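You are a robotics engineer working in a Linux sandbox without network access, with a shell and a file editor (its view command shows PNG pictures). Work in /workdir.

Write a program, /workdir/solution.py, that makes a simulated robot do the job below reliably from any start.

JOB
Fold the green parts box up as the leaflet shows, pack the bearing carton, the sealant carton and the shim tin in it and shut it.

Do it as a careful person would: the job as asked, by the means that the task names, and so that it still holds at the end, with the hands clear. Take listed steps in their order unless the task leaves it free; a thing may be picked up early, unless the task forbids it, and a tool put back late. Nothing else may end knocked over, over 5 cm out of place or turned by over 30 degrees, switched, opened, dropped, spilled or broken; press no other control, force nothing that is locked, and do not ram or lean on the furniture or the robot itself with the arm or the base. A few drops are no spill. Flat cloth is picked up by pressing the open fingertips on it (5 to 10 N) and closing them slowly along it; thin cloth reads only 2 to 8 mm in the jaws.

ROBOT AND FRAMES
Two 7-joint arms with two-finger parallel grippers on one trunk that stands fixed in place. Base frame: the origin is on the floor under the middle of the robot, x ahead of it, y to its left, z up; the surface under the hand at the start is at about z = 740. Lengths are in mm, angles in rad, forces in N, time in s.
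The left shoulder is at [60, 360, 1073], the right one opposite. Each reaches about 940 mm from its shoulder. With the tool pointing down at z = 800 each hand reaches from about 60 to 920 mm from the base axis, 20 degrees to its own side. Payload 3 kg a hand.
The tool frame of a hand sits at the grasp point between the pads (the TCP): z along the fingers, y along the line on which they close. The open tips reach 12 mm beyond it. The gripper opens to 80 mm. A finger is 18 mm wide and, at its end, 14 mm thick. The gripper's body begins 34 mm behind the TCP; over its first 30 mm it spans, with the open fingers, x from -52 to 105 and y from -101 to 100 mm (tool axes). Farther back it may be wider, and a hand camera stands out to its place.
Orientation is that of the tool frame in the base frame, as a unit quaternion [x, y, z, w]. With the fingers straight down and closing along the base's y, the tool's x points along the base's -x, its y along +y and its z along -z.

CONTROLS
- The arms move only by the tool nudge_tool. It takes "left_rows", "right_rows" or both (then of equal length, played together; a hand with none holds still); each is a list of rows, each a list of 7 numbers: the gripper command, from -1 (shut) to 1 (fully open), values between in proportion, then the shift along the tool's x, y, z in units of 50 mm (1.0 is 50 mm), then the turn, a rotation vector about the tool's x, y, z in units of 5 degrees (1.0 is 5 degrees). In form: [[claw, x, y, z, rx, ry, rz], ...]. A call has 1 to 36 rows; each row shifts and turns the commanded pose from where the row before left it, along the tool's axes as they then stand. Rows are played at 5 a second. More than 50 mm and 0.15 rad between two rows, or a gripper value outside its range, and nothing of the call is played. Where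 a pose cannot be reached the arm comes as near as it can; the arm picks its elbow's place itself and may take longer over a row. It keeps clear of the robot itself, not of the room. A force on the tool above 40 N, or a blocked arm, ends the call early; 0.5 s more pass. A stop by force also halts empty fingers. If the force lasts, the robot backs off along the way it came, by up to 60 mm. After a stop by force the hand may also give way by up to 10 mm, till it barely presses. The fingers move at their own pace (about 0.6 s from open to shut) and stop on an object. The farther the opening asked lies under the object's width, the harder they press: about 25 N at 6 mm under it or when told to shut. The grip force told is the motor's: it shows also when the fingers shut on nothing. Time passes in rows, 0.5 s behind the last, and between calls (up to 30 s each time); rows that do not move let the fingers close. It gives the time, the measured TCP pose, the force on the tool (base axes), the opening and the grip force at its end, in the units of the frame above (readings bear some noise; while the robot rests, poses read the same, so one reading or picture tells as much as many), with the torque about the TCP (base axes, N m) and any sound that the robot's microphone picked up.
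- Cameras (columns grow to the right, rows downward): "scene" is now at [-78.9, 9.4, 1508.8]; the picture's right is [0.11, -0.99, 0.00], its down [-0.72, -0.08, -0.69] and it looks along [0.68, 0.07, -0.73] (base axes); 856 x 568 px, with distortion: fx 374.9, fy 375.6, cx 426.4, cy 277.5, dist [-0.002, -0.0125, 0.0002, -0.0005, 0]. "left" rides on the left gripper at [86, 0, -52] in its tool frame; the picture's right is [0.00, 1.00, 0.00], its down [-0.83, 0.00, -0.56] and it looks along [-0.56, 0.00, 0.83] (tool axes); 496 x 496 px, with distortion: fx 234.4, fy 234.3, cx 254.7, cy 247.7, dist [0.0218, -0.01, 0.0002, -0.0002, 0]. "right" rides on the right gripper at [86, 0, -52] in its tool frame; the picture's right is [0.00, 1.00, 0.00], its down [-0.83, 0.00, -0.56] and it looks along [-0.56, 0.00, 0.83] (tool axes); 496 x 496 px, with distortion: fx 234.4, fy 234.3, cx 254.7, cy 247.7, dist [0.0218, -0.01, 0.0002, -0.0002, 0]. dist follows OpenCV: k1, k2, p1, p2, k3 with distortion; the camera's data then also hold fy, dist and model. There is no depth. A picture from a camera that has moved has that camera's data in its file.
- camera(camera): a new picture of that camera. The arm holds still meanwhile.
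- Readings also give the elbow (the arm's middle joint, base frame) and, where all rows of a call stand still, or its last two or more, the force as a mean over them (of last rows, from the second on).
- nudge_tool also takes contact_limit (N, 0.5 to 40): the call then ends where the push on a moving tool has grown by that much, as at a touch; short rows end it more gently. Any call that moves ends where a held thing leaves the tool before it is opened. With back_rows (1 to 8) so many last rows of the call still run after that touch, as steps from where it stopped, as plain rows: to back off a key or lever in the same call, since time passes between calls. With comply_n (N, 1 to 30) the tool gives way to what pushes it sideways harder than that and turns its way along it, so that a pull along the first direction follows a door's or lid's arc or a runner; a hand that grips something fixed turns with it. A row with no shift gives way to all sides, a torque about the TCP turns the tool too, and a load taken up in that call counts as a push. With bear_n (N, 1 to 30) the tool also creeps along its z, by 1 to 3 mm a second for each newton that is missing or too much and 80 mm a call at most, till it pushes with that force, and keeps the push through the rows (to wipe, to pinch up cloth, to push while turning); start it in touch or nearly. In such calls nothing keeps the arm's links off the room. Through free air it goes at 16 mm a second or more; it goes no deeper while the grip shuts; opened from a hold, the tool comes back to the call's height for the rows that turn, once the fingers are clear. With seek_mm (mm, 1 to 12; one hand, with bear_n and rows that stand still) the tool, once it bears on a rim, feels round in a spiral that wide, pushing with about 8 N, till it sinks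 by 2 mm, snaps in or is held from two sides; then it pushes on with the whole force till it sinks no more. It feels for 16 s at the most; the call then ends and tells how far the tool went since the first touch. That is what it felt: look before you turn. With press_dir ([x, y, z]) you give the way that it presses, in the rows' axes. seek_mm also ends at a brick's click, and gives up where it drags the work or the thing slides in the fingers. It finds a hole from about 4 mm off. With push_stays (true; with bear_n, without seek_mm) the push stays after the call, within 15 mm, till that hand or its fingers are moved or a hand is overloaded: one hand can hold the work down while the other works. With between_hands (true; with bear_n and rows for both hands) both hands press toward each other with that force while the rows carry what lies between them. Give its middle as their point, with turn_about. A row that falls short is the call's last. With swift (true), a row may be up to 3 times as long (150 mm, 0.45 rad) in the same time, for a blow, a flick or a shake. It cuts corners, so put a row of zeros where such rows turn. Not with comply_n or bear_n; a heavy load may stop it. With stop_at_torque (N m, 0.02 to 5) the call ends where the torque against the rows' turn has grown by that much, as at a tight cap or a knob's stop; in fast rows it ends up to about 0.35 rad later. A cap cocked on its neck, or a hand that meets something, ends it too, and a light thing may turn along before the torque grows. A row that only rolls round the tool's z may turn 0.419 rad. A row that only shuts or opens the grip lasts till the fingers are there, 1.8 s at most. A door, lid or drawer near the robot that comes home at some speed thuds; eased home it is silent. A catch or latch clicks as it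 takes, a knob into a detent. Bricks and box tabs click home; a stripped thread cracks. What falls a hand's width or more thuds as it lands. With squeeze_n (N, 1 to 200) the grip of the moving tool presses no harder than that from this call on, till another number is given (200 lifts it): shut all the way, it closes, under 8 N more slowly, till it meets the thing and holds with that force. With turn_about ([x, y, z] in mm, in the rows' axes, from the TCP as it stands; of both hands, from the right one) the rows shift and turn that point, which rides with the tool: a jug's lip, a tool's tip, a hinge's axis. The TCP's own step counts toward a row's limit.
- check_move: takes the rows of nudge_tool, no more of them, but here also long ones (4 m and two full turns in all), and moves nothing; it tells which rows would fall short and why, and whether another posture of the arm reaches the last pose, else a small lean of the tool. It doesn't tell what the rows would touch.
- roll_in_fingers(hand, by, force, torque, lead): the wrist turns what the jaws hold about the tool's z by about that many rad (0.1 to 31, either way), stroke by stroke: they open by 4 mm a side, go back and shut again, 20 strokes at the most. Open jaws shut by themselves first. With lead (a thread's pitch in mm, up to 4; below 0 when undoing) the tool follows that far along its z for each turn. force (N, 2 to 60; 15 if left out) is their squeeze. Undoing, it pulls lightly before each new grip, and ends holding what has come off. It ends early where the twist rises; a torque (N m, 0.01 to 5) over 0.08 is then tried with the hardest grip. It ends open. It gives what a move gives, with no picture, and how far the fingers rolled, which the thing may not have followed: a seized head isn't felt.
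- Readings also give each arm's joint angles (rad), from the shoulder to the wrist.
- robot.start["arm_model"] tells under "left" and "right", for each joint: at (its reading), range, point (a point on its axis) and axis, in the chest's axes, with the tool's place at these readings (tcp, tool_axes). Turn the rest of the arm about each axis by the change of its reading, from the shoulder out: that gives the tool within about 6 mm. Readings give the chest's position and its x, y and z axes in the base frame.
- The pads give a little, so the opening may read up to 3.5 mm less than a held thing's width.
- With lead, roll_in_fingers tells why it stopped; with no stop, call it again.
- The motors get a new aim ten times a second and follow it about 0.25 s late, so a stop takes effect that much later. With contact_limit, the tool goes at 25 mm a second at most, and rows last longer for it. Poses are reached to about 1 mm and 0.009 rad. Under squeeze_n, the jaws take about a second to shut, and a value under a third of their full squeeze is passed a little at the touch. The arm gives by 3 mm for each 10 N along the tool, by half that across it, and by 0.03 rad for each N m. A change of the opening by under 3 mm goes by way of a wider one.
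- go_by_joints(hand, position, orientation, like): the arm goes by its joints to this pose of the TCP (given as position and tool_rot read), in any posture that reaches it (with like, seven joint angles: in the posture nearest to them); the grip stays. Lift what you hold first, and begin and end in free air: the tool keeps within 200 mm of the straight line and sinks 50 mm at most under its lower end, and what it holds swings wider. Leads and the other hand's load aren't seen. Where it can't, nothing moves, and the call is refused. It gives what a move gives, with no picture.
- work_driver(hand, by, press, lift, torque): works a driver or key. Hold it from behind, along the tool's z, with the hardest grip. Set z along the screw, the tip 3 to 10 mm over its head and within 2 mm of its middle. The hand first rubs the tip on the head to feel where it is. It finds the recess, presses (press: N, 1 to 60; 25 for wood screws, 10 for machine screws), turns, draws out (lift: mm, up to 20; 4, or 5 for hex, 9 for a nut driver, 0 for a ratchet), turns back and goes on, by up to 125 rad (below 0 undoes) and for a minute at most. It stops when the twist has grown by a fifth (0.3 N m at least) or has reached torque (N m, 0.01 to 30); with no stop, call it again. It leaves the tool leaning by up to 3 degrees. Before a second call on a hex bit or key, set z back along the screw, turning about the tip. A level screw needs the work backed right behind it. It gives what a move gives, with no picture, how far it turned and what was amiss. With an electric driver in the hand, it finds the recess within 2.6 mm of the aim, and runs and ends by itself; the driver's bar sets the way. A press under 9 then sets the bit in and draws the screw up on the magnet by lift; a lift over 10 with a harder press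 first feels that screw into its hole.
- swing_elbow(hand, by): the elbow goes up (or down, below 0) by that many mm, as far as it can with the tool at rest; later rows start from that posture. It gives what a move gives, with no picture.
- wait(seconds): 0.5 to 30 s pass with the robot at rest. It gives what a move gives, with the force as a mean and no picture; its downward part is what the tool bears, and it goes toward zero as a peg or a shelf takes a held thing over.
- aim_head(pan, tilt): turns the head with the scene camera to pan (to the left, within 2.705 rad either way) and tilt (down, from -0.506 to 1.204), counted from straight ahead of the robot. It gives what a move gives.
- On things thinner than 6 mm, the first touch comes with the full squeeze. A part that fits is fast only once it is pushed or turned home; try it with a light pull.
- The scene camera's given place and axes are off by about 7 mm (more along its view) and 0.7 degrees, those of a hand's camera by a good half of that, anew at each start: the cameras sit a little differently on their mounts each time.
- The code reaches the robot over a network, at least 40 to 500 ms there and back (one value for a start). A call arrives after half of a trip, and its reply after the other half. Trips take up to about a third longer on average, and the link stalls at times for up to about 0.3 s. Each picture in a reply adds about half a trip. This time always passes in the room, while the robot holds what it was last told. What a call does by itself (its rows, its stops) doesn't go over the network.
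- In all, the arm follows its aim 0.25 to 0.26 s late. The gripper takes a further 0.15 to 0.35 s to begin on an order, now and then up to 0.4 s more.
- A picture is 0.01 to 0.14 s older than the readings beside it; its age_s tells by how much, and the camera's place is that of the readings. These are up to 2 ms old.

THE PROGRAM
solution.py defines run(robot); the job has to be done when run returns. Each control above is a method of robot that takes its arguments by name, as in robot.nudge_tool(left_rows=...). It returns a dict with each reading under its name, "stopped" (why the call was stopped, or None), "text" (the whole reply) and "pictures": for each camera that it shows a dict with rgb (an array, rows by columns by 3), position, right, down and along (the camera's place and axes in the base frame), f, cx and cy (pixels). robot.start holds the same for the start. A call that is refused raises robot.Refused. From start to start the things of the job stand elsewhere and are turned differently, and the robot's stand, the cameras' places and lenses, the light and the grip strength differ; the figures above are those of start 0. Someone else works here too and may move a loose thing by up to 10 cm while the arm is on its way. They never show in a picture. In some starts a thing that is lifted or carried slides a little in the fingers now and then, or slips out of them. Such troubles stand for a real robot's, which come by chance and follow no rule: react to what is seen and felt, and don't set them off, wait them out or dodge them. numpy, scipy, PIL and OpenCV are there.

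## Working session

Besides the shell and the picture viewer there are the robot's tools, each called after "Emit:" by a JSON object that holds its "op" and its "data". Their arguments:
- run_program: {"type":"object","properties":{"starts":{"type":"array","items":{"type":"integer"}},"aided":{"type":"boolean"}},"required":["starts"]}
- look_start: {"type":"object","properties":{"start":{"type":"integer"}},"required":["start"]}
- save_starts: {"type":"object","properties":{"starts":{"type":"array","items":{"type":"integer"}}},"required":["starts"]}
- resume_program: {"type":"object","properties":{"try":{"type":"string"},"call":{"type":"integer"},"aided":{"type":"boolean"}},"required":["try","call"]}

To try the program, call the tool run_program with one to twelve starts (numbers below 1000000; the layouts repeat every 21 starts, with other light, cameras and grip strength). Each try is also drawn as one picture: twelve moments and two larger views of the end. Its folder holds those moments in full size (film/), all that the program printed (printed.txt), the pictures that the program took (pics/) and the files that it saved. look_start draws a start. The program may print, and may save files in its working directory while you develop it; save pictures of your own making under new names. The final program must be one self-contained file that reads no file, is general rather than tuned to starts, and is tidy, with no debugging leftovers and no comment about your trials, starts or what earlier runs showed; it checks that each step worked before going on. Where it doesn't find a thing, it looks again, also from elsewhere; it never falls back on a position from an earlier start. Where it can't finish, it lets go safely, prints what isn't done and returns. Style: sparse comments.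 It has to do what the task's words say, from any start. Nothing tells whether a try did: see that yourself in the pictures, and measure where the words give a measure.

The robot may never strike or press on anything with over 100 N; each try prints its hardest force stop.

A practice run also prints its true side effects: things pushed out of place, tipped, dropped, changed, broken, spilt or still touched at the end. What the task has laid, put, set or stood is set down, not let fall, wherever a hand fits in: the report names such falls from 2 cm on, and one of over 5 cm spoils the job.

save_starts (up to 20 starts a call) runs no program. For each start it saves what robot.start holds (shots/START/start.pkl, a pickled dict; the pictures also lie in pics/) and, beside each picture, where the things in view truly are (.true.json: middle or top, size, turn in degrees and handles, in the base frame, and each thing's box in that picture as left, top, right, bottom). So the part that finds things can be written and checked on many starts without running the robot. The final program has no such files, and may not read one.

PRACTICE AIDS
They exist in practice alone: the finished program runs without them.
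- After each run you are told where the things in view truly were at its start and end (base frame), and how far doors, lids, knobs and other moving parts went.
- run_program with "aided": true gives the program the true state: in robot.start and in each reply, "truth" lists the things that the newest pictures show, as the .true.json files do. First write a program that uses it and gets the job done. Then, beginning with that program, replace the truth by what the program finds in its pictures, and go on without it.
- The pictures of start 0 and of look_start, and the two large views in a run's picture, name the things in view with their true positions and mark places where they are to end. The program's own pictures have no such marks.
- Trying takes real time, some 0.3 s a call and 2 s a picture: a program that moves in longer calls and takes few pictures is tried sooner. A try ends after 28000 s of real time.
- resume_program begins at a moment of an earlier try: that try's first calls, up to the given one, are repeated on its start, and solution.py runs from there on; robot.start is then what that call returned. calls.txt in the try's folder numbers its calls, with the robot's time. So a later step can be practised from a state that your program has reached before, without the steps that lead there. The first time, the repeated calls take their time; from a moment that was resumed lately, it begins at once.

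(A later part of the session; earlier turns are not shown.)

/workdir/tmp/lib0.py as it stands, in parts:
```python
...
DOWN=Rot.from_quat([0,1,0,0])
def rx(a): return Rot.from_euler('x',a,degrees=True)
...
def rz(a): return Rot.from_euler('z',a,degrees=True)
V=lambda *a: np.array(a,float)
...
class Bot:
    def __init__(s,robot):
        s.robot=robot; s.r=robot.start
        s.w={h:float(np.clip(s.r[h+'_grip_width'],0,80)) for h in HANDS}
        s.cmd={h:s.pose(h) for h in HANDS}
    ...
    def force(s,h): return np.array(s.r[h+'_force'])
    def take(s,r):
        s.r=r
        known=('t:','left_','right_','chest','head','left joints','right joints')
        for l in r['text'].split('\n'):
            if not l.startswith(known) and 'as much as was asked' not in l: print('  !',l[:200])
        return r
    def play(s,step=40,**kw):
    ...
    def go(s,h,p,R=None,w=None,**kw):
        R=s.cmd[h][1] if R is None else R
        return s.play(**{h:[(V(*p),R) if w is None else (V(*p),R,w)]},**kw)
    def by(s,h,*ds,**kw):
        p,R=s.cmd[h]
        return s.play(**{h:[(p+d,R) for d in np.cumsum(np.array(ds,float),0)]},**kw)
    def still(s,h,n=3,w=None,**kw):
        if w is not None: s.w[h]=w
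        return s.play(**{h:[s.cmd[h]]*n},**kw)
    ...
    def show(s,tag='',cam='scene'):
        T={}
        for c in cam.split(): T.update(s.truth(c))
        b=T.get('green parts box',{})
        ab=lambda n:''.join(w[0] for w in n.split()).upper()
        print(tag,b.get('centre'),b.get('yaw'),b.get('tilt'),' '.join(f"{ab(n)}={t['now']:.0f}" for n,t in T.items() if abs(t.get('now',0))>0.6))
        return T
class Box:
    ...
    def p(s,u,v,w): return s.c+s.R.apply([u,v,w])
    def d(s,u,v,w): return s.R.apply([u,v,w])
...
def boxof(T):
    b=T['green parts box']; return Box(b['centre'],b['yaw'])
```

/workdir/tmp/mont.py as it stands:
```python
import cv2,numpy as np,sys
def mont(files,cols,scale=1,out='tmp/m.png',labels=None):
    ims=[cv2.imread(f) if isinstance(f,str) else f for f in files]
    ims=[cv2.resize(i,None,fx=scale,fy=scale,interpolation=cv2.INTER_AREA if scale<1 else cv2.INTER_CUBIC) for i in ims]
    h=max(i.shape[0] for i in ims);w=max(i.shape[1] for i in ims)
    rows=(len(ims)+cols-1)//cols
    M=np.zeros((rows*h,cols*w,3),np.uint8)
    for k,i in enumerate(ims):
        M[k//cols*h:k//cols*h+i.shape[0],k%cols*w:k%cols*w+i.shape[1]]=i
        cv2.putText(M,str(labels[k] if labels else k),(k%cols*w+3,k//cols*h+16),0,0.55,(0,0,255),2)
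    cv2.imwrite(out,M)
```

```bash
cd /workdir
cat >> tmp/lib0.py <<'E'
UP=V(0,0,1)
class Crease:
    """2D frame: s outward from the hinge, z above the table; cam = +1/-1 picks the camera's side."""
    def __init__(s,o,out,cam):
        s.o=V(o[0],o[1],740); s.out=out; s.ax=np.cross(out,UP)*cam
    def R(s,lean):
        a=np.radians(lean); n=-np.sin(a)*s.out+np.cos(a)*UP
        return Rot.from_matrix(np.c_[s.ax,np.cross(-n,s.ax),-n])
    def pose(s,pt,lean,y=0,z=0):
        a=np.radians(lean); e=V(np.cos(a),np.sin(a)); n=V(-np.sin(a),np.cos(a))
        q=V(*pt)-y*e+z*n
        return s.o+q[0]*s.out+q[1]*UP,s.R(lean)
    def inv(s,p): return V((p-s.o)@s.out,p[2]-740)
    def f(s,f): return V(f@s.out,f[2])
E
cat > tmp/e.py <<'E'
def run(robot):
    b=Bot(robot); B=boxof(b.show()); h='left'
    C=Crease(B.p(91.5,0,0),B.d(1,0,0),-1); print(C.ax)
    def rep(t): print(t,C.inv(b.pose(h)[0]),C.f(b.force(h)),b.r[h+'_grip_width'],b.r[h+'_grasp_force'],'S' if b.r['stopped'] else '')
    b.play(left=[(*C.pose((26,60),-2.6,0,12),70)],right=[(B.p(0,-350,200),DOWN,0)])
    b.play(left=[C.pose((26,8),-2.6,0,12)])
    b.by(h,(0,0,-12),contact_limit=3); rep('t')
    b.still(h,4,bear_n=12); rep('bear')
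    b.still(h,6,w=0,squeeze_n=10,bear_n=12); rep('shut'); b.show('','left')
    w=b.r[h+'_grip_width']; piv=C.inv(b.pose(h)[0])[0]-w/2-14
    l0=-2.6
    for l in (5,12,22,34):
        b.play(left=[C.pose((piv,2),x,-w/2-14,12) for x in np.linspace(l0,l,4)[1:]],bear_n=20,press=[0,0,-1]); rep(l); b.show('   ','left'); l0=l
    b.by(h,(0,0,3)); b.still(h,5,w=80); b.show('open','left')
    b.by(h,(0,0,80)); b.show('away','left')
E
cat tmp/lib0.py tmp/e.py > solution.py
```

```text
(no output)
```

Emit:
{"op": "run_program", "data": {"starts": [10], "aided": true}}

```text
start 10: the program ran to its end; ended at 30 s after 20 calls; force stops 1, the hardest at 40 N; side effects: none; picture: runs/007_start10/film.png
truly, at the start (base frame, mm): green parts box middle [645.0, 199.0, 741.0], turned -2.0 degrees; bearing carton middle [709.0, -209.0, 749.0], turned -118.0 degrees; green parts box inside top [645.0, 200.0, 743.0], turned -2.0 degrees; sealant carton middle [870.0, -15.0, 750.0], turned 166.0 degrees; shim tin middle [820.0, -253.0, 749.0], turned -165.0 degrees; green parts box left side middle [527.0, 203.0, 741.0], turned to -0.0 degrees (shut 90.0, open 0.0); green parts box left back ear middle [532.0, 325.0, 741.0], turned to 0.0 degrees (shut 90.0, open 0.0); green parts box left front ear middle [523.0, 81.0, 741.0], turned to -0.0 degrees (shut 90.0, open 0.0); green parts box back wall middle [650.0, 322.0, 741.0], turned to -0.0 degrees (shut 90.0, open 0.0); green parts box front wall middle [641.0, 76.0, 741.0], turned to -0.0 degrees (shut 90.0, open 0.0); green parts box left lid wing middle [546.0, 447.0, 741.0], turned to 0.0 degrees (shut 90.0, open 0.0); green parts box wall top middle [640.0, 46.0, 741.0], turned to -0.0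 degrees (shut 90.0, open 0.0); green parts box inner wall middle [639.0, 16.0, 741.0], turned to -0.0 degrees (shut 90.0, open 0.0); green parts box lid middle [654.0, 440.0, 741.0], turned to 0.0 degrees (shut 90.0, open 0.0); green parts box right side middle [763.0, 195.0, 741.0], turned to 0.0 degrees (shut 90.0, open 0.0); green parts box right back ear middle [768.0, 317.0, 741.0], turned to 0.0 degrees (shut 90.0, open 0.0)
truly, at the end (base frame, mm): green parts box middle [620.0, 201.0, 741.0], turned -3.0 degrees; bearing carton middle [709.0, -209.0, 749.0], turned -118.0 degrees; green parts box inside top [620.0, 202.0, 743.0], turned -3.0 degrees; sealant carton middle [870.0, -15.0, 750.0], turned 166.0 degrees; shim tin middle [820.0, -253.0, 749.0], turned -165.0 degrees; green parts box right side middle [738.0, 194.0, 742.0], turned to 0.0 degrees (shut 90.0, open 0.0); green parts box right back ear middle [744.0, 317.0, 742.0], turned to 0.6 degrees (shut 90.0, open 0.0); green parts box right front ear middle [732.0, 72.0, 742.0], turned to 0.4 degrees (shut 90.0, open 0.0); green parts box back wall middle [626.0, 324.0, 742.0], turned to 0.0 degrees (shut 90.0, open 0.0); green parts box front wall middle [614.0, 77.0, 742.0], turned to 0.2 degrees (shut 90.0, open 0.0); green parts box wall top middle [612.0, 48.0, 742.0], turned to -0.0 degrees (shut 90.0, open 0.0); green parts box inner wall middle [611.0, 18.0, 742.0], turned to -0.0 degrees (shut 90.0, open 0.0); green parts box right lid wing middle [740.0, 439.0, 742.0], turned to 0.1 degrees (shut 90.0, open 0.0); green parts box left side middle [502.0, 207.0, 742.0], turned to 0.0 degrees (shut 90.0, open 0.0); green parts box lid middle [632.0, 442.0, 742.0], turned to -0.0 degrees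 (shut 90.0, open 0.0); green parts box left back ear middle [508.0, 329.0, 742.0], turned to 0.2 degrees (shut 90.0, open 0.0)
truly, parts that move: green parts box left side turns from 90 (shut) to 0 (open) degrees: -0 at the start, -0 to -0 on the way, 0 at the end; green parts box left back ear turns from 90 (shut) to 0 (open) degrees: 0 at the start, 0 to 0.2 on the way, 0.2 at the end; green parts box left front ear turns from 90 (shut) to 0 (open) degrees: -0 at the start, -0 to 0.2 on the way, 0.2 at the end; green parts box back wall turns from 90 (shut) to 0 (open) degrees: -0 at the start, -0 to 0.1 on the way, 0 at the end; green parts box front wall turns from 90 (shut) to 0 (open) degrees: -0 at the start, -0 to 0.2 on the way, 0.2 at the end; green parts box left lid wing turns from 90 (shut) to 0 (open) degrees: 0 at the start, 0 to 0 on the way, 0 at the end; green parts box wall top turns from 90 (shut) to 0 (open) degrees: -0 at the start, -0 to -0 on the way, -0 at the end; green parts box inner wall turns from 90 (shut) to 0 (open) degrees: -0 at the start, -0 to -0 on the way, -0 at the end
 [645.0, 199.0, 741.0] -2.0 0 
[ 0.  1. -0.]
t [26.  14.5] [ 0.4 -1.6] 70.1 0.0 S
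bear [26.4 13.9] [-4.1 13.1] 69.0 0.0 
shut [28.1 13.9] [1.5 8. ] 45.9 6.2 
 [643.0, 200.0, 741.0] -2.0 0 
  ! stops so far: 1, the hardest at 40 N
  ! stopped in row 3 (left hand): the force on the tool passed its limit at 40 N (the readings are from after the stop); the commanded pose is now the measured one
5 [26.5 17. ] [-0.5  3. ] 42.0 0.2 S
    [642.0, 200.0, 741.0] -2.0 0 
  ! stops so far: 1, the hardest at 40 N
12 [24.9 20.8] [-0.3  1.7] 27.9 0.5 
    [647.0, 199.0, 741.0] -2.0 0 
  ! stops so far: 1, the hardest at 40 N
22 [22.6 18.1] [-0.7 11.9] 0.0 28.4 
    [650.0, 198.0, 741.0] -2.0 0 
  ! stops so far: 1, the hardest at 40 N
34 [17.7 22.9] [ 3.  18.3] 0.0 28.6 
    [648.0, 198.0, 741.0] -2.0 0 
  ! stops so far: 1, the hardest at 40 N
  ! stops so far: 1, the hardest at 40 N
open [626.0, 200.0, 741.0] -3.0 0 
  ! stops so far: 1, the hardest at 40 N
away [620.0, 201.0, 741.0] -3.0 0
```

```bash
cd /workdir; sed -i "s/known=('t:',/known=('stops so far','t:',/" tmp/lib0.py; cat > tmp/e.py <<'E'
def run(robot):
    b=Bot(robot); B=boxof(b.show()); h='left'
    C=Crease(B.p(91.5,0,0),B.d(1,0,0),-1)
    def rep(t): print(t,C.inv(b.pose(h)[0]),C.f(b.force(h)),b.r[h+'_grip_width'],b.r[h+'_grasp_force'],'S' if b.r['stopped'] else '')
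    b.play(left=[(*C.pose((21,60),-2.3,0,12.5),76)],right=[(B.p(0,-350,200),DOWN,0)])
    b.play(left=[C.pose((21,6),-2.3,0,12.5)])
    b.play(left=[C.pose((21,0.5),-2.3,0,12.5)],step=2); rep('t')
    b.still(h,5,w=65); rep('close')
    b.play(left=[C.pose((21,-4.5),-2.3,0,12.5)],step=2); rep('press')
    b.still(h,6,w=40,squeeze_n=9); rep('shut'); b.show('','left')
    w=b.r[h+'_grip_width']; piv=21-w/2-14
    l0=-2.3
    for l in (3,8,14,22,34):
        b.play(left=[C.pose((piv,3-6),x,-w/2-14,12.5) for x in np.linspace(l0,l,4)[1:]]); rep(l); b.show('   ','left'); l0=l
    b.by(h,(0,0,7)); b.still(h,5,w=80); b.show('open','left')
    b.by(h,(0,0,80)); b.show('away','left')
E
cat tmp/lib0.py tmp/e.py > solution.py
```

```text
(no output)
```

Emit:
{"op": "run_program", "data": {"starts": [10], "aided": true}}

```text
start 10: the program ran to its end; ended at 35 s after 23 calls; force stops 0; side effects: none; picture: runs/008_start10/film.png
truly, at the start (base frame, mm): green parts box middle [645.0, 199.0, 741.0], turned -2.0 degrees; bearing carton middle [709.0, -209.0, 749.0], turned -118.0 degrees; green parts box inside top [645.0, 200.0, 743.0], turned -2.0 degrees; sealant carton middle [870.0, -15.0, 750.0], turned 166.0 degrees; shim tin middle [820.0, -253.0, 749.0], turned -165.0 degrees; green parts box left side middle [527.0, 203.0, 741.0], turned to -0.0 degrees (shut 90.0, open 0.0); green parts box left back ear middle [532.0, 325.0, 741.0], turned to 0.0 degrees (shut 90.0, open 0.0); green parts box left front ear middle [523.0, 81.0, 741.0], turned to -0.0 degrees (shut 90.0, open 0.0); green parts box back wall middle [650.0, 322.0, 741.0], turned to -0.0 degrees (shut 90.0, open 0.0); green parts box front wall middle [641.0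, 76.0, 741.0], turned to -0.0 degrees (shut 90.0, open 0.0); green parts box left lid wing middle [546.0, 447.0, 741.0], turned to 0.0 degrees (shut 90.0, open 0.0); green parts box wall top middle [640.0, 46.0, 741.0], turned to -0.0 degrees (shut 90.0, open 0.0); green parts box inner wall middle [639.0, 16.0, 741.0], turned to -0.0 degrees (shut 90.0, open 0.0); green parts box lid middle [654.0, 440.0, 741.0], turned to 0.0 degrees (shut 90.0, open 0.0); green parts box right side middle [763.0, 195.0, 741.0], turned to 0.0 degrees (shut 90.0, open 0.0); green parts box right back ear middle [768.0, 317.0, 741.0], turned to 0.0 degrees (shut 90.0, open 0.0)
truly, at the end (base frame, mm): green parts box middle [630.0, 201.0, 742.0], turned -3.0 degrees; bearing carton middle [709.0, -209.0, 749.0], turned -118.0 degrees; green parts box inside top [630.0, 203.0, 743.0], turned -3.0 degrees; sealant carton middle [870.0, -15.0, 750.0], turned 166.0 degrees; shim tin middle [820.0, -253.0, 749.0], turned -165.0 degrees; green parts box right side middle [748.0, 194.0, 742.0], turned to 0.2 degrees (shut 90.0, open 0.0); green parts box right back ear middle [755.0, 317.0, 742.0], turned to 0.1 degrees (shut 90.0, open 0.0); green parts box right front ear middle [740.0, 72.0, 742.0], turned to 0.0 degrees (shut 90.0, open 0.0); green parts box back wall middle [637.0, 324.0, 742.0], turned to -0.0 degrees (shut 90.0, open 0.0); green parts box front wall middle [622.0, 78.0, 742.0], turned to 0.1 degrees (shut 90.0, open 0.0); green parts box wall top middle [621.0, 48.0, 742.0], turned to 0.0 degrees (shut 90.0, open 0.0); green parts box inner wall middle [619.0, 19.0, 742.0], turned to 0.0 degrees (shut 90.0, open 0.0); green parts box left side middle [512.0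, 208.0, 742.0], turned to -0.0 degrees (shut 90.0, open 0.0); green parts box right lid wing middle [752.0, 439.0, 742.0], turned to 0.1 degrees (shut 90.0, open 0.0); green parts box left back ear middle [519.0, 331.0, 742.0], turned to 0.2 degrees (shut 90.0, open 0.0); green parts box left front ear middle [505.0, 86.0, 742.0], turned to 0.0 degrees (shut 90.0, open 0.0)
truly, parts that move: green parts box left side turns from 90 (shut) to 0 (open) degrees: -0 at the start, -0 to -0 on the way, -0 at the end; green parts box left back ear turns from 90 (shut) to 0 (open) degrees: 0 at the start, 0 to 0.2 on the way, 0.2 at the end; green parts box left front ear turns from 90 (shut) to 0 (open) degrees: -0 at the start, -0 to -0 on the way, 0 at the end; green parts box back wall turns from 90 (shut) to 0 (open) degrees: -0 at the start, -0 to 0.1 on the way, -0 at the end; green parts box front wall turns from 90 (shut) to 0 (open) degrees: -0 at the start, -0 to 0.1 on the way, 0.1 at the end; green parts box left lid wing turns from 90 (shut) to 0 (open) degrees: 0 at the start, 0 to 0 on the way, 0 at the end; green parts box wall top turns from 90 (shut) to 0 (open) degrees: -0 at the start, -0 to -0 on the way, 0 at the end; green parts box inner wall turns from 90 (shut) to 0 (open) degrees: -0 at the start, -0 to -0 on the way, 0 at the end
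 [645.0, 199.0, 741.0] -2.0 0 
t [21.6 14.3] [-0.3  0.7] 76.0 0.0 
close [21.5 14. ] [-0.2  2.3] 64.9 0.1 
press [21.5 13.9] [-5.5 10.4] 64.8 0.0 
shut [24.  14.1] [2.4 9.1] 48.1 7.2 
 [640.0, 200.0, 741.0] -3.0 0 RS=1
3 [22.2 16.9] [1.7 8.4] 46.3 8.7 
    [639.0, 200.0, 741.0] -3.0 0 RS=6
8 [20.5 19.2] [ 0.9 10. ] 43.9 0.0 
    [640.0, 200.0, 741.0] -3.0 0 
14 [17.8 22.4] [1.8 8.3] 40.7 0.1 
    [640.0, 200.0, 741.0] -3.0 0 
22 [14.8 26.6] [0.3 7.2] 40.3 0.1 
    [640.0, 200.0, 741.0] -3.0 0 
34 [ 7.8 31.8] [-0.4  7.7] 40.3 0.1 
    [639.0, 200.0, 741.0] -3.0 0 
open [632.0, 201.0, 741.0] -3.0 0 
away [630.0, 201.0, 742.0] -3.0 0
```

```bash
cd /workdir; cat >> tmp/lib0.py <<'E'
def press(b,h,N,d=V(0,0,-1),k=2.8):
    for i in range(6):
        f=-b.force(h)@d
        if abs(f-N)<1.5: break
        b.by(h,d*np.clip((N-f)/k,-5,5),(0,0,0),(0,0,0))
E
cat > tmp/e.py <<'E'
def run(robot):
    b=Bot(robot); B=boxof(b.show()); h='left'
    C=Crease(B.p(91.5,0,0),B.d(1,0,0),-1)
    def rep(t): print(t,C.inv(b.pose(h)[0]),C.inv(b.cmd[h][0]),C.f(b.force(h)),b.r[h+'_grip_width'],b.r[h+'_grasp_force'],'S' if b.r['stopped'] else '')
    S=17
    b.play(left=[(*C.pose((S,60),-2.0,0,12.5),80)],right=[(B.p(0,-350,200),DOWN,0)])
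    b.play(left=[C.pose((S,6),-2.0,0,12.5)])
    b.play(left=[C.pose((S,0.8),-2.0,0,12.5)],step=2); rep('t')
    b.still(h,5,w=73); rep('close')
    press(b,h,26); rep('press')
    b.still(h,6,w=40,squeeze_n=9); rep('shut'); b.show('','left')
    w=b.r[h+'_grip_width']; piv=S-w/2-14
    l0=-2.0; dz=C.inv(b.cmd[h][0])[1]-C.inv(b.pose(h)[0])[1]
    for l in (3,8,14,22,34):
        b.play(left=[C.pose((piv,3+dz),x,-w/2-14,12.5) for x in np.linspace(l0,l,4)[1:]]); rep(l); b.show('   ','left'); l0=l
    b.by(h,(0,0,-dz+2)); b.still(h,5,w=80); b.show('open','left')
    b.by(h,(0,0,80)); B=boxof(b.show('away','left'))
    # two-handed on the wing
    C=Crease(B.p(-87.4,255,0),B.d(-1,0,0),1)
E
cat tmp/lib0.py tmp/e.py > solution.py
```

```text
(no output)
```

Emit:
{"op": "run_program", "data": {"starts": [10], "aided": true}}

```text
start 10: the program ran to its end; ended at 38 s after 25 calls; force stops 3, the hardest at 40 N; side effects: none; picture: runs/009_start10/film.png
truly, at the start (base frame, mm): green parts box middle [645.0, 199.0, 741.0], turned -2.0 degrees; bearing carton middle [709.0, -209.0, 749.0], turned -118.0 degrees; green parts box inside top [645.0, 200.0, 743.0], turned -2.0 degrees; sealant carton middle [870.0, -15.0, 750.0], turned 166.0 degrees; shim tin middle [820.0, -253.0, 749.0], turned -165.0 degrees; green parts box left side middle [527.0, 203.0, 741.0], turned to -0.0 degrees (shut 90.0, open 0.0); green parts box left back ear middle [532.0, 325.0, 741.0], turned to 0.0 degrees (shut 90.0, open 0.0); green parts box left front ear middle [523.0, 81.0, 741.0], turned to -0.0 degrees (shut 90.0, open 0.0); green parts box back wall middle [650.0, 322.0, 741.0], turned to -0.0 degrees (shut 90.0, open 0.0); green parts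 box front wall middle [641.0, 76.0, 741.0], turned to -0.0 degrees (shut 90.0, open 0.0); green parts box left lid wing middle [546.0, 447.0, 741.0], turned to 0.0 degrees (shut 90.0, open 0.0); green parts box wall top middle [640.0, 46.0, 741.0], turned to -0.0 degrees (shut 90.0, open 0.0); green parts box inner wall middle [639.0, 16.0, 741.0], turned to -0.0 degrees (shut 90.0, open 0.0); green parts box lid middle [654.0, 440.0, 741.0], turned to 0.0 degrees (shut 90.0, open 0.0); green parts box right side middle [763.0, 195.0, 741.0], turned to 0.0 degrees (shut 90.0, open 0.0); green parts box right back ear middle [768.0, 317.0, 741.0], turned to 0.0 degrees (shut 90.0, open 0.0)
truly, at the end (base frame, mm): green parts box middle [651.0, 198.0, 742.0], turned -2.0 degrees; bearing carton middle [709.0, -209.0, 749.0], turned -118.0 degrees; green parts box inside top [651.0, 199.0, 743.0], turned -2.0 degrees; sealant carton middle [870.0, -15.0, 750.0], turned 166.0 degrees; shim tin middle [820.0, -253.0, 749.0], turned -165.0 degrees; green parts box right side middle [769.0, 194.0, 742.0], turned to 0.2 degrees (shut 90.0, open 0.0); green parts box right front ear middle [765.0, 72.0, 742.0], turned to 0.0 degrees (shut 90.0, open 0.0); green parts box right back ear middle [772.0, 317.0, 742.0], turned to 0.2 degrees (shut 90.0, open 0.0); green parts box front wall middle [647.0, 74.0, 742.0], turned to 0.0 degrees (shut 90.0, open 0.0); green parts box back wall middle [654.0, 321.0, 742.0], turned to -0.0 degrees (shut 90.0, open 0.0); green parts box wall top middle [646.0, 45.0, 742.0], turned to 0.0 degrees (shut 90.0, open 0.0); green parts box inner wall middle [645.0, 15.0, 742.0], turned to -0.0 degrees (shut 90.0, open 0.0); green parts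 box left side middle [532.0, 201.0, 742.0], turned to 0.1 degrees (shut 90.0, open 0.0); green parts box left front ear middle [529.0, 79.0, 742.0], turned to -0.0 degrees (shut 90.0, open 0.0); green parts box left back ear middle [536.0, 324.0, 742.0], turned to 0.0 degrees (shut 90.0, open 0.0); green parts box right lid wing middle [766.0, 439.0, 742.0], turned to 0.1 degrees (shut 90.0, open 0.0)
truly, parts that move: green parts box left side turns from 90 (shut) to 0 (open) degrees: -0 at the start, -0 to 0.1 on the way, 0.1 at the end; green parts box left back ear turns from 90 (shut) to 0 (open) degrees: 0 at the start, 0 to 0 on the way, 0 at the end; green parts box left front ear turns from 90 (shut) to 0 (open) degrees: -0 at the start, -0 to -0 on the way, -0 at the end; green parts box back wall turns from 90 (shut) to 0 (open) degrees: -0 at the start, -0 to 0.1 on the way, -0 at the end; green parts box front wall turns from 90 (shut) to 0 (open) degrees: -0 at the start, -0 to -0 on the way, 0 at the end; green parts box left lid wing turns from 90 (shut) to 0 (open) degrees: 0 at the start, 0 to 0 on the way, 0 at the end; green parts box wall top turns from 90 (shut) to 0 (open) degrees: -0 at the start, -0 to -0 on the way, 0 at the end; green parts box inner wall turns from 90 (shut) to 0 (open) degrees: -0 at the start, -0 to -0 on the way, -0 at the end
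 [645.0, 199.0, 741.0] -2.0 0 
t [17.8 14. ] [17.4 13.3] [-0.1  0.6] 80.4 0.0 
close [17.9 14. ] [17.4 13.3] [-0.2  2.7] 73.3 1.3 
press [17.9 13.8] [17.4  0.2] [-13.2  26.1] 73.2 0.6 
shut [20.5 13.9] [17.4  0.2] [-5.2 24.6] 68.4 6.8 
 [647.0, 199.0, 741.0] -2.0 0 
3 [19.6 16.5] [16.3  4.3] [ 1.2 21.1] 68.0 6.2 
    [647.0, 199.0, 741.0] -2.0 0 RS=6
  ! stopped in row 3 (left hand): the force on the tool passed its limit at 40 N (the readings are from after the stop); the commanded pose is now the measured one
8 [16.7 19.7] [16.7 19.7] [0.6 3.3] 60.2 0.1 S
    [647.0, 198.0, 741.0] -2.0 0 
  ! stopped in row 3 (left hand): the force on the tool passed its limit at 40 N (the readings are from after the stop); the commanded pose is now the measured one
14 [13.  23.4] [13.  23.4] [-1.7  5.1] 53.4 0.1 S
    [649.0, 198.0, 741.0] -2.0 0 
  ! stopped in row 3 (left hand): the force on the tool passed its limit at 40 N (the readings are from after the stop); the commanded pose is now the measured one
22 [12.5 24.5] [12.5 24.5] [-0.9  4.5] 48.3 0.1 S
    [652.0, 197.0, 741.0] -2.0 0 
34 [ 2.5 31. ] [ 1.8 26.6] [ 0.3 11.9] 38.7 0.0 
    [654.0, 197.0, 741.0] -1.0 0 
open [651.0, 198.0, 741.0] -2.0 0 
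away [651.0, 198.0, 742.0] -2.0 0
```

```bash
cd /workdir; cat > tmp/a.py <<'E'
import sys,glob; sys.path.insert(0,'tmp')
from mont import *
f=sorted(glob.glob('runs/009_start10/pics/*left.png'))[1:]
g=sorted(glob.glob('runs/003_start10/pics/*right.png'))[1:]
G=lambda i:(255*(i/255.)**0.55).astype(np.uint8)
ims=[cv2.resize(G(cv2.imread(x))[280:420,100:400],None,fx=3,fy=3,interpolation=cv2.INTER_CUBIC) for x in f[:4]]
ims+=[cv2.resize(G(cv2.imread(x))[215:295,180:340],None,fx=5.3,fy=5.3,interpolation=cv2.INTER_CUBIC) for x in g[2:4]]
mont(ims,2)
E
python3 tmp/a.py
cat > tmp/e.py <<'E'
def run(robot):
    b=Bot(robot); B=boxof(b.show())
    def rep(t,h='left'): print(t,B.inv(b.pose(h)[0]),B.inv(b.cmd[h][0]),B.f(b.force(h)),'S' if b.r['stopped'] else '')
    RL=B.R*DOWN; RR=B.R*rx(15)*rz(90)*DOWN
    b.play(left=[(B.p(165,10,80),RL,0)],right=[(B.p(-25,-40,100),RR,0)])
    b.go('right',B.p(-25,-40,21),RR)
    b.go('right',B.p(-25,-40,17.5)); rep('touch','right')
    for i in range(4):
        b.by('right',(0,0,-2),(0,0,0),(0,0,0)); rep('hold','right')
    b.go('left',B.p(160,10,18),RL); b.go('left',B.p(160,10,12.6),RL); rep('table')
    b.by('left',B.d(-12,0,0),step=2,contact_limit=4); rep('edge')
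    press(b,'left',10,B.d(-1,0,0),4); rep('bear')
    L=53; t0=0
    for th in (4,8,14,22,35,50):
        ts=np.radians(np.linspace(t0,th,3)); t0=th
        P=np.c_[L*np.cos(ts),0*ts,L*np.sin(ts)]
        b.by('left',*B.R.apply(np.diff(P,axis=0))); rep(th); b.show('   ','left')
    b.by('left',(30,0,0)); b.show('rel','left'); rep('hold','right')
E
cat tmp/lib0.py tmp/e.py > solution.py
```

```text
(no output)
```

View /workdir/tmp/m.png

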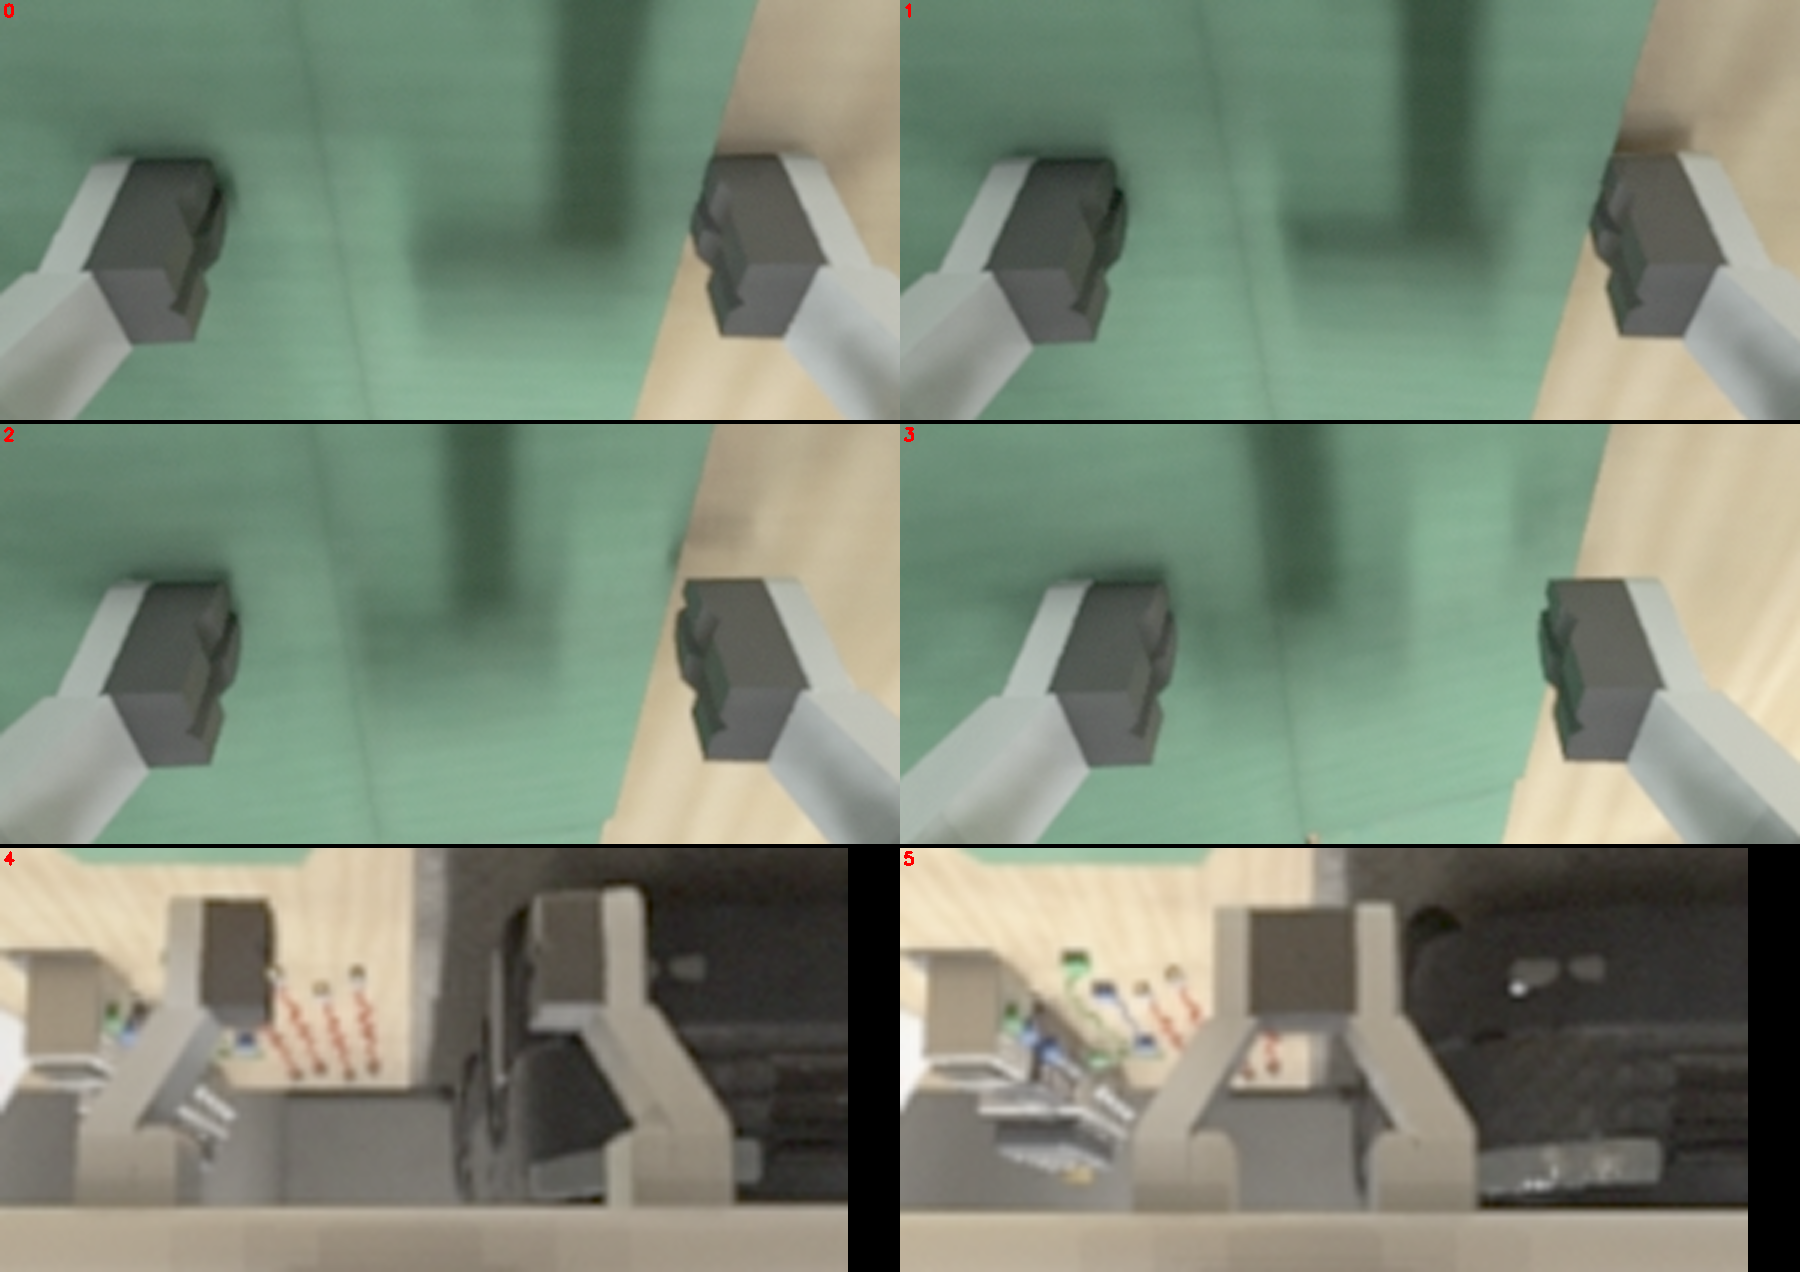

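Emit:
{"op": "run_program", "data": {"starts": [10], "aided": true}}

```text
start 10: the program ran to its end; ended at 42 s after 31 calls; force stops 0; side effects: spares is still touched; picture: runs/010_start10/film.png
truly, at the start (base frame, mm): green parts box middle [645.0, 199.0, 741.0], turned -2.0 degrees; bearing carton middle [709.0, -209.0, 749.0], turned -118.0 degrees; green parts box inside top [645.0, 200.0, 743.0], turned -2.0 degrees; sealant carton middle [870.0, -15.0, 750.0], turned 166.0 degrees; shim tin middle [820.0, -253.0, 749.0], turned -165.0 degrees; green parts box left side middle [527.0, 203.0, 741.0], turned to -0.0 degrees (shut 90.0, open 0.0); green parts box left back ear middle [532.0, 325.0, 741.0], turned to 0.0 degrees (shut 90.0, open 0.0); green parts box left front ear middle [523.0, 81.0, 741.0], turned to -0.0 degrees (shut 90.0, open 0.0); green parts box back wall middle [650.0, 322.0, 741.0], turned to -0.0 degrees (shut 90.0, open 0.0); green parts box front wall middle [641.0, 76.0, 741.0], turned to -0.0 degrees (shut 90.0, open 0.0); green parts box left lid wing middle [546.0, 447.0, 741.0], turned to 0.0 degrees (shut 90.0, open 0.0); green parts box wall top middle [640.0, 46.0, 741.0], turned to -0.0 degrees (shut 90.0, open 0.0); green parts box inner wall middle [639.0, 16.0, 741.0], turned to -0.0 degrees (shut 90.0, open 0.0); green parts box lid middle [654.0, 440.0, 741.0], turned to 0.0 degrees (shut 90.0, open 0.0); green parts box right side middle [763.0, 195.0, 741.0], turned to 0.0 degrees (shut 90.0, open 0.0); green parts box right back ear middle [768.0, 317.0, 741.0], turned to 0.0 degrees (shut 90.0, open 0.0)
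truly, at the end (base frame, mm): green parts box middle [631.0, 201.0, 741.0], turned -3.0 degrees; bearing carton middle [709.0, -209.0, 749.0], turned -118.0 degrees; green parts box inside top [631.0, 203.0, 743.0], turned -3.0 degrees; sealant carton middle [870.0, -15.0, 750.0], turned 166.0 degrees; green parts box right side middle [749.0, 196.0, 742.0], turned to 0.6 degrees (shut 90.0, open 0.0); green parts box front wall middle [625.0, 78.0, 742.0], turned to 0.0 degrees (shut 90.0, open 0.0); green parts box wall top middle [624.0, 48.0, 742.0], turned to -0.0 degrees (shut 90.0, open 0.0); green parts box left side middle [513.0, 206.0, 742.0], turned to 0.0 degrees (shut 90.0, open 0.0); green parts box right back ear middle [754.0, 318.0, 742.0], turned to 0.0 degrees (shut 90.0, open 0.0); green parts box left front ear middle [507.0, 84.0, 742.0], turned to 0.0 degrees (shut 90.0, open 0.0); green parts box inner wall middle [623.0, 19.0, 742.0], turned to -0.0 degrees (shut 90.0, open 0.0); green parts box right front ear middle [743.0, 73.0, 742.0], turned to 0.0 degrees (shut 90.0, open 0.0); green parts box back wall middle [637.0, 324.0, 741.0], turned to 0.0 degrees (shut 90.0, open 0.0); green parts box left back ear middle [519.0, 329.0, 742.0], turned to 0.0 degrees (shut 90.0, open 0.0); green parts box right lid wing middle [750.0, 441.0, 742.0], turned to 0.0 degrees (shut 90.0, open 0.0); green parts box lid middle [642.0, 442.0, 741.0], turned to -0.0 degrees (shut 90.0, open 0.0)
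truly, parts that move: green parts box left side turns from 90 (shut) to 0 (open) degrees: -0 at the start, -0 to -0 on the way, 0 at the end; green parts box left back ear turns from 90 (shut) to 0 (open) degrees: 0 at the start, 0 to 0 on the way, 0 at the end; green parts box left front ear turns from 90 (shut) to 0 (open) degrees: -0 at the start, -0 to -0 on the way, 0 at the end; green parts box back wall turns from 90 (shut) to 0 (open) degrees: -0 at the start, -0 to -0 on the way, 0 at the end; green parts box front wall turns from 90 (shut) to 0 (open) degrees: -0 at the start, -0 to -0 on the way, 0 at the end; green parts box left lid wing turns from 90 (shut) to 0 (open) degrees: 0 at the start, 0 to 0 on the way, 0 at the end; green parts box wall top turns from 90 (shut) to 0 (open) degrees: -0 at the start, -0 to -0 on the way, -0 at the end; green parts box inner wall turns from 90 (shut) to 0 (open) degrees: -0 at the start, -0 to -0 on the way, -0 at the end
 [645.0, 199.0, 741.0] -2.0 0 
touch [-25.9 -40.7  17.2] [-25.  -40.   17.5] [ 0.7 -0.1  2.6] 
hold [-25.8 -40.7  17.2] [-25.  -40.   15.5] [-1.2  0.1  4.5] 
hold [-25.8 -40.6  17.1] [-25.  -40.   13.5] [-2.5 -2.2  7.7] 
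hold [-25.7 -39.8  17.2] [-25.  -40.   11.5] [-3.6 -2.6 10.8] 
hold [-25.5 -39.6  17.1] [-25.  -40.    9.5] [-5.3 -3.8 15.1] 
table [162.3  11.6  13.6] [160.   10.   12.6] [ 0.4  0.1 -0.1] 
edge [154.4  11.4  12.4] [154.4  11.4  12.4] [0.4 0.8 0.2] S
bear [140.9   9.7  12.4] [140.2  11.4  12.4] [ 2.7 -0.8  2.7] 
4 [139.5   9.5  15.5] [140.1  11.4  16.1] [ 0.1 -0.2  0.6] 
    [631.0, 201.0, 741.0] -3.0 0 
8 [139.5   9.6  19.1] [139.7  11.4  19.8] [ 0.2 -0.7  0.3] 
    [631.0, 201.0, 741.0] -3.0 0 
14 [138.    9.4  25.2] [138.7  11.4  25.2] [ 0.4 -0.1 -0.5] 
    [631.0, 201.0, 741.0] -3.0 0 
22 [135.    9.5  32.1] [136.4  11.4  32.3] [ 0.6 -0.2 -0.1] 
    [631.0, 201.0, 741.0] -3.0 0 
35 [130.3   9.4  42.4] [130.7  11.4  42.8] [ 0.1 -0.2 -0.9] 
    [631.0, 201.0, 741.0] -3.0 0 
50 [120.7  10.3  51.8] [121.3  11.4  53. ] [0.2 0.  0.1] 
    [631.0, 201.0, 741.0] -3.0 0 
rel [631.0, 201.0, 741.0] -3.0 0 
hold [-25.5 -39.5  17.1] [-25.  -40.    9.5] [-0.2  1.7  0.8]
```

```bash
cd /workdir; cat > tmp/e.py <<'E'
def run(robot):
    b=Bot(robot); B=boxof(b.show())
    def rep(t,h='left'): print(t,B.inv(b.pose(h)[0]),B.inv(b.cmd[h][0]),B.f(b.force(h)),B.f(b.force('right')),'S' if b.r['stopped'] else '')
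    RL=B.R*DOWN; RR=B.R*rx(15)*rz(90)*DOWN
    b.play(left=[(B.p(165,10,80),RL,0)],right=[(B.p(-25,-40,100),RR,0)])
    b.go('right',B.p(-25,-40,21),RR)
    b.go('right',B.p(-25,-40,17.5)); rep('touch','right')
    b.still('right',6,bear_n=26,push_stays=True,press=[0,0,-1]); rep('hold','right')
    b.go('left',B.p(160,10,18),RL); b.go('left',B.p(160,10,12.6),RL); rep('table')
    b.by('left',B.d(-12,0,0),step=2,contact_limit=4); rep('edge')
    b.by('left',B.d(-2.5,0,-0.3),(0,0,0),(0,0,0)); rep('bear')
    L=53; t0=0
    for th in (4,8,14,22,35,50):
        ts=np.radians(np.linspace(t0,th,3)); t0=th
        P=np.c_[L*np.cos(ts),0*ts,L*np.sin(ts)]
        b.by('left',*B.R.apply(np.diff(P,axis=0))); rep(th); b.show('   ','left')
    b.by('left',(30,0,0)); b.show('rel','left'); rep('hold','right')
E
cat tmp/lib0.py tmp/e.py > solution.py
```

```text
(no output)
```

Emit:
{"op": "run_program", "data": {"starts": [10], "aided": true}}

```text
start 10: the program ran to its end; ended at 28 s after 23 calls; force stops 0; side effects: spares is still touched; picture: runs/011_start10/film.png
truly, at the start (base frame, mm): green parts box middle [645.0, 199.0, 741.0], turned -2.0 degrees; bearing carton middle [709.0, -209.0, 749.0], turned -118.0 degrees; green parts box inside top [645.0, 200.0, 743.0], turned -2.0 degrees; sealant carton middle [870.0, -15.0, 750.0], turned 166.0 degrees; shim tin middle [820.0, -253.0, 749.0], turned -165.0 degrees; green parts box left side middle [527.0, 203.0, 741.0], turned to -0.0 degrees (shut 90.0, open 0.0); green parts box left back ear middle [532.0, 325.0, 741.0], turned to 0.0 degrees (shut 90.0, open 0.0); green parts box left front ear middle [523.0, 81.0, 741.0], turned to -0.0 degrees (shut 90.0, open 0.0); green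 parts box back wall middle [650.0, 322.0, 741.0], turned to -0.0 degrees (shut 90.0, open 0.0); green parts box front wall middle [641.0, 76.0, 741.0], turned to -0.0 degrees (shut 90.0, open 0.0); green parts box left lid wing middle [546.0, 447.0, 741.0], turned to 0.0 degrees (shut 90.0, open 0.0); green parts box wall top middle [640.0, 46.0, 741.0], turned to -0.0 degrees (shut 90.0, open 0.0); green parts box inner wall middle [639.0, 16.0, 741.0], turned to -0.0 degrees (shut 90.0, open 0.0); green parts box lid middle [654.0, 440.0, 741.0], turned to 0.0 degrees (shut 90.0, open 0.0); green parts box right side middle [763.0, 195.0, 741.0], turned to 0.0 degrees (shut 90.0, open 0.0); green parts box right back ear middle [768.0, 317.0, 741.0], turned to 0.0 degrees (shut 90.0, open 0.0)
truly, at the end (base frame, mm): green parts box middle [647.0, 201.0, 741.0], turned -2.0 degrees; bearing carton middle [709.0, -209.0, 749.0], turned -118.0 degrees; green parts box inside top [647.0, 202.0, 743.0], turned -2.0 degrees; sealant carton middle [870.0, -15.0, 750.0], turned 166.0 degrees; green parts box right side middle [763.0, 197.0, 751.0], turned to 20.8 degrees (shut 90.0, open 0.0); green parts box front wall middle [643.0, 78.0, 741.0], turned to 0.0 degrees (shut 90.0, open 0.0); green parts box left side middle [528.0, 204.0, 741.0], turned to 0.0 degrees (shut 90.0, open 0.0); green parts box wall top middle [642.0, 48.0, 742.0], turned to -0.0 degrees (shut 90.0, open 0.0); green parts box left front ear middle [525.0, 82.0, 742.0], turned to 0.0 degrees (shut 90.0, open 0.0); green parts box right back ear middle [767.0, 320.0, 751.0], turned to 0.0 degrees (shut 90.0, open 0.0); green parts box right front ear middle [759.0, 75.0, 751.0], turned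 to 0.0 degrees (shut 90.0, open 0.0); green parts box inner wall middle [641.0, 18.0, 742.0], turned to -0.0 degrees (shut 90.0, open 0.0); green parts box back wall middle [650.0, 324.0, 741.0], turned to 0.0 degrees (shut 90.0, open 0.0); green parts box left back ear middle [532.0, 327.0, 742.0], turned to 0.0 degrees (shut 90.0, open 0.0); green parts box right lid wing middle [762.0, 442.0, 742.0], turned to 0.0 degrees (shut 90.0, open 0.0); green parts box lid middle [654.0, 442.0, 742.0], turned to -0.0 degrees (shut 90.0, open 0.0)
truly, parts that move: green parts box left side turns from 90 (shut) to 0 (open) degrees: -0 at the start, -0 to -0 on the way, 0 at the end; green parts box left back ear turns from 90 (shut) to 0 (open) degrees: 0 at the start, 0 to 0 on the way, 0 at the end; green parts box left front ear turns from 90 (shut) to 0 (open) degrees: -0 at the start, -0 to -0 on the way, 0 at the end; green parts box back wall turns from 90 (shut) to 0 (open) degrees: -0 at the start, -0 to -0 on the way, 0 at the end; green parts box front wall turns from 90 (shut) to 0 (open) degrees: -0 at the start, -0 to -0 on the way, 0 at the end; green parts box left lid wing turns from 90 (shut) to 0 (open) degrees: 0 at the start, 0 to 0 on the way, 0 at the end; green parts box wall top turns from 90 (shut) to 0 (open) degrees: -0 at the start, -0 to -0 on the way, -0 at the end; green parts box inner wall turns from 90 (shut) to 0 (open) degrees: -0 at the start, -0 to -0 on the way, -0 at the end
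 [645.0, 199.0, 741.0] -2.0 0 
touch [-26.1 -40.4  17.1] [-25.  -40.   17.5] [-0.2 -1.2  2.4] [-0.2 -1.2  2.4] 
hold [-24.8 -39.6  16.9] [-24.8 -39.6  16.9] [-7.8 -6.  25.7] [-7.8 -6.  25.7] 
table [160.5   9.3  13. ] [160.   10.   12.6] [0.3 0.6 0.6] [-7.4 -6.9 25.6] 
edge [155.1  10.6  12.3] [155.1  10.6  12.3] [1.2 0.7 0.1] [-6.8 -7.2 25.6] S
bear [155.   10.7  12.6] [152.6  10.6  12. ] [9.  0.4 0.4] [-7.4 -6.3 26.5] 
4 [154.8  10.9  15.6] [152.5  10.6  15.7] [ 7.2  0.4 -0.9] [-8.1 -5.7 25.7] 
    [647.0, 200.0, 741.0] -2.0 0 RS=4
8 [154.4  11.1  19.6] [152.1  10.6  19.4] [ 8.3 -0.8 -1.8] [-7.  -5.8 26.1] 
    [647.0, 200.0, 741.0] -2.0 0 RS=8
14 [153.3  11.5  24.4] [151.   10.6  24.8] [10.8  1.1 -2.1] [-7.4 -6.4 26.1] 
    [647.0, 200.0, 741.0] -2.0 0 RS=13
22 [151.1  11.9  31.8] [148.8  10.6  31.9] [11.1  1.5 -2. ] [-8.  -5.6 26.3] 
    [647.0, 201.0, 741.0] -2.0 0 RS=22
35 [145.   11.8  43.5] [143.   10.6  42.4] [9.2 0.9 1.3] [-7.8 -6.  26.2] 
    [647.0, 201.0, 741.0] -2.0 0 RS=36
50 [135.9  11.6  53.8] [133.7  10.6  52.6] [6.6 1.8 1.7] [-7.5 -5.6 26. ] 
    [646.0, 201.0, 741.0] -2.0 0 RS=48
rel [647.0, 201.0, 741.0] -2.0 0 RS=21
hold [-24.9 -38.9  16.8] [-24.8 -39.6  16.9] [-7.1 -5.2 25.1] [-7.1 -5.2 25.1]
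```

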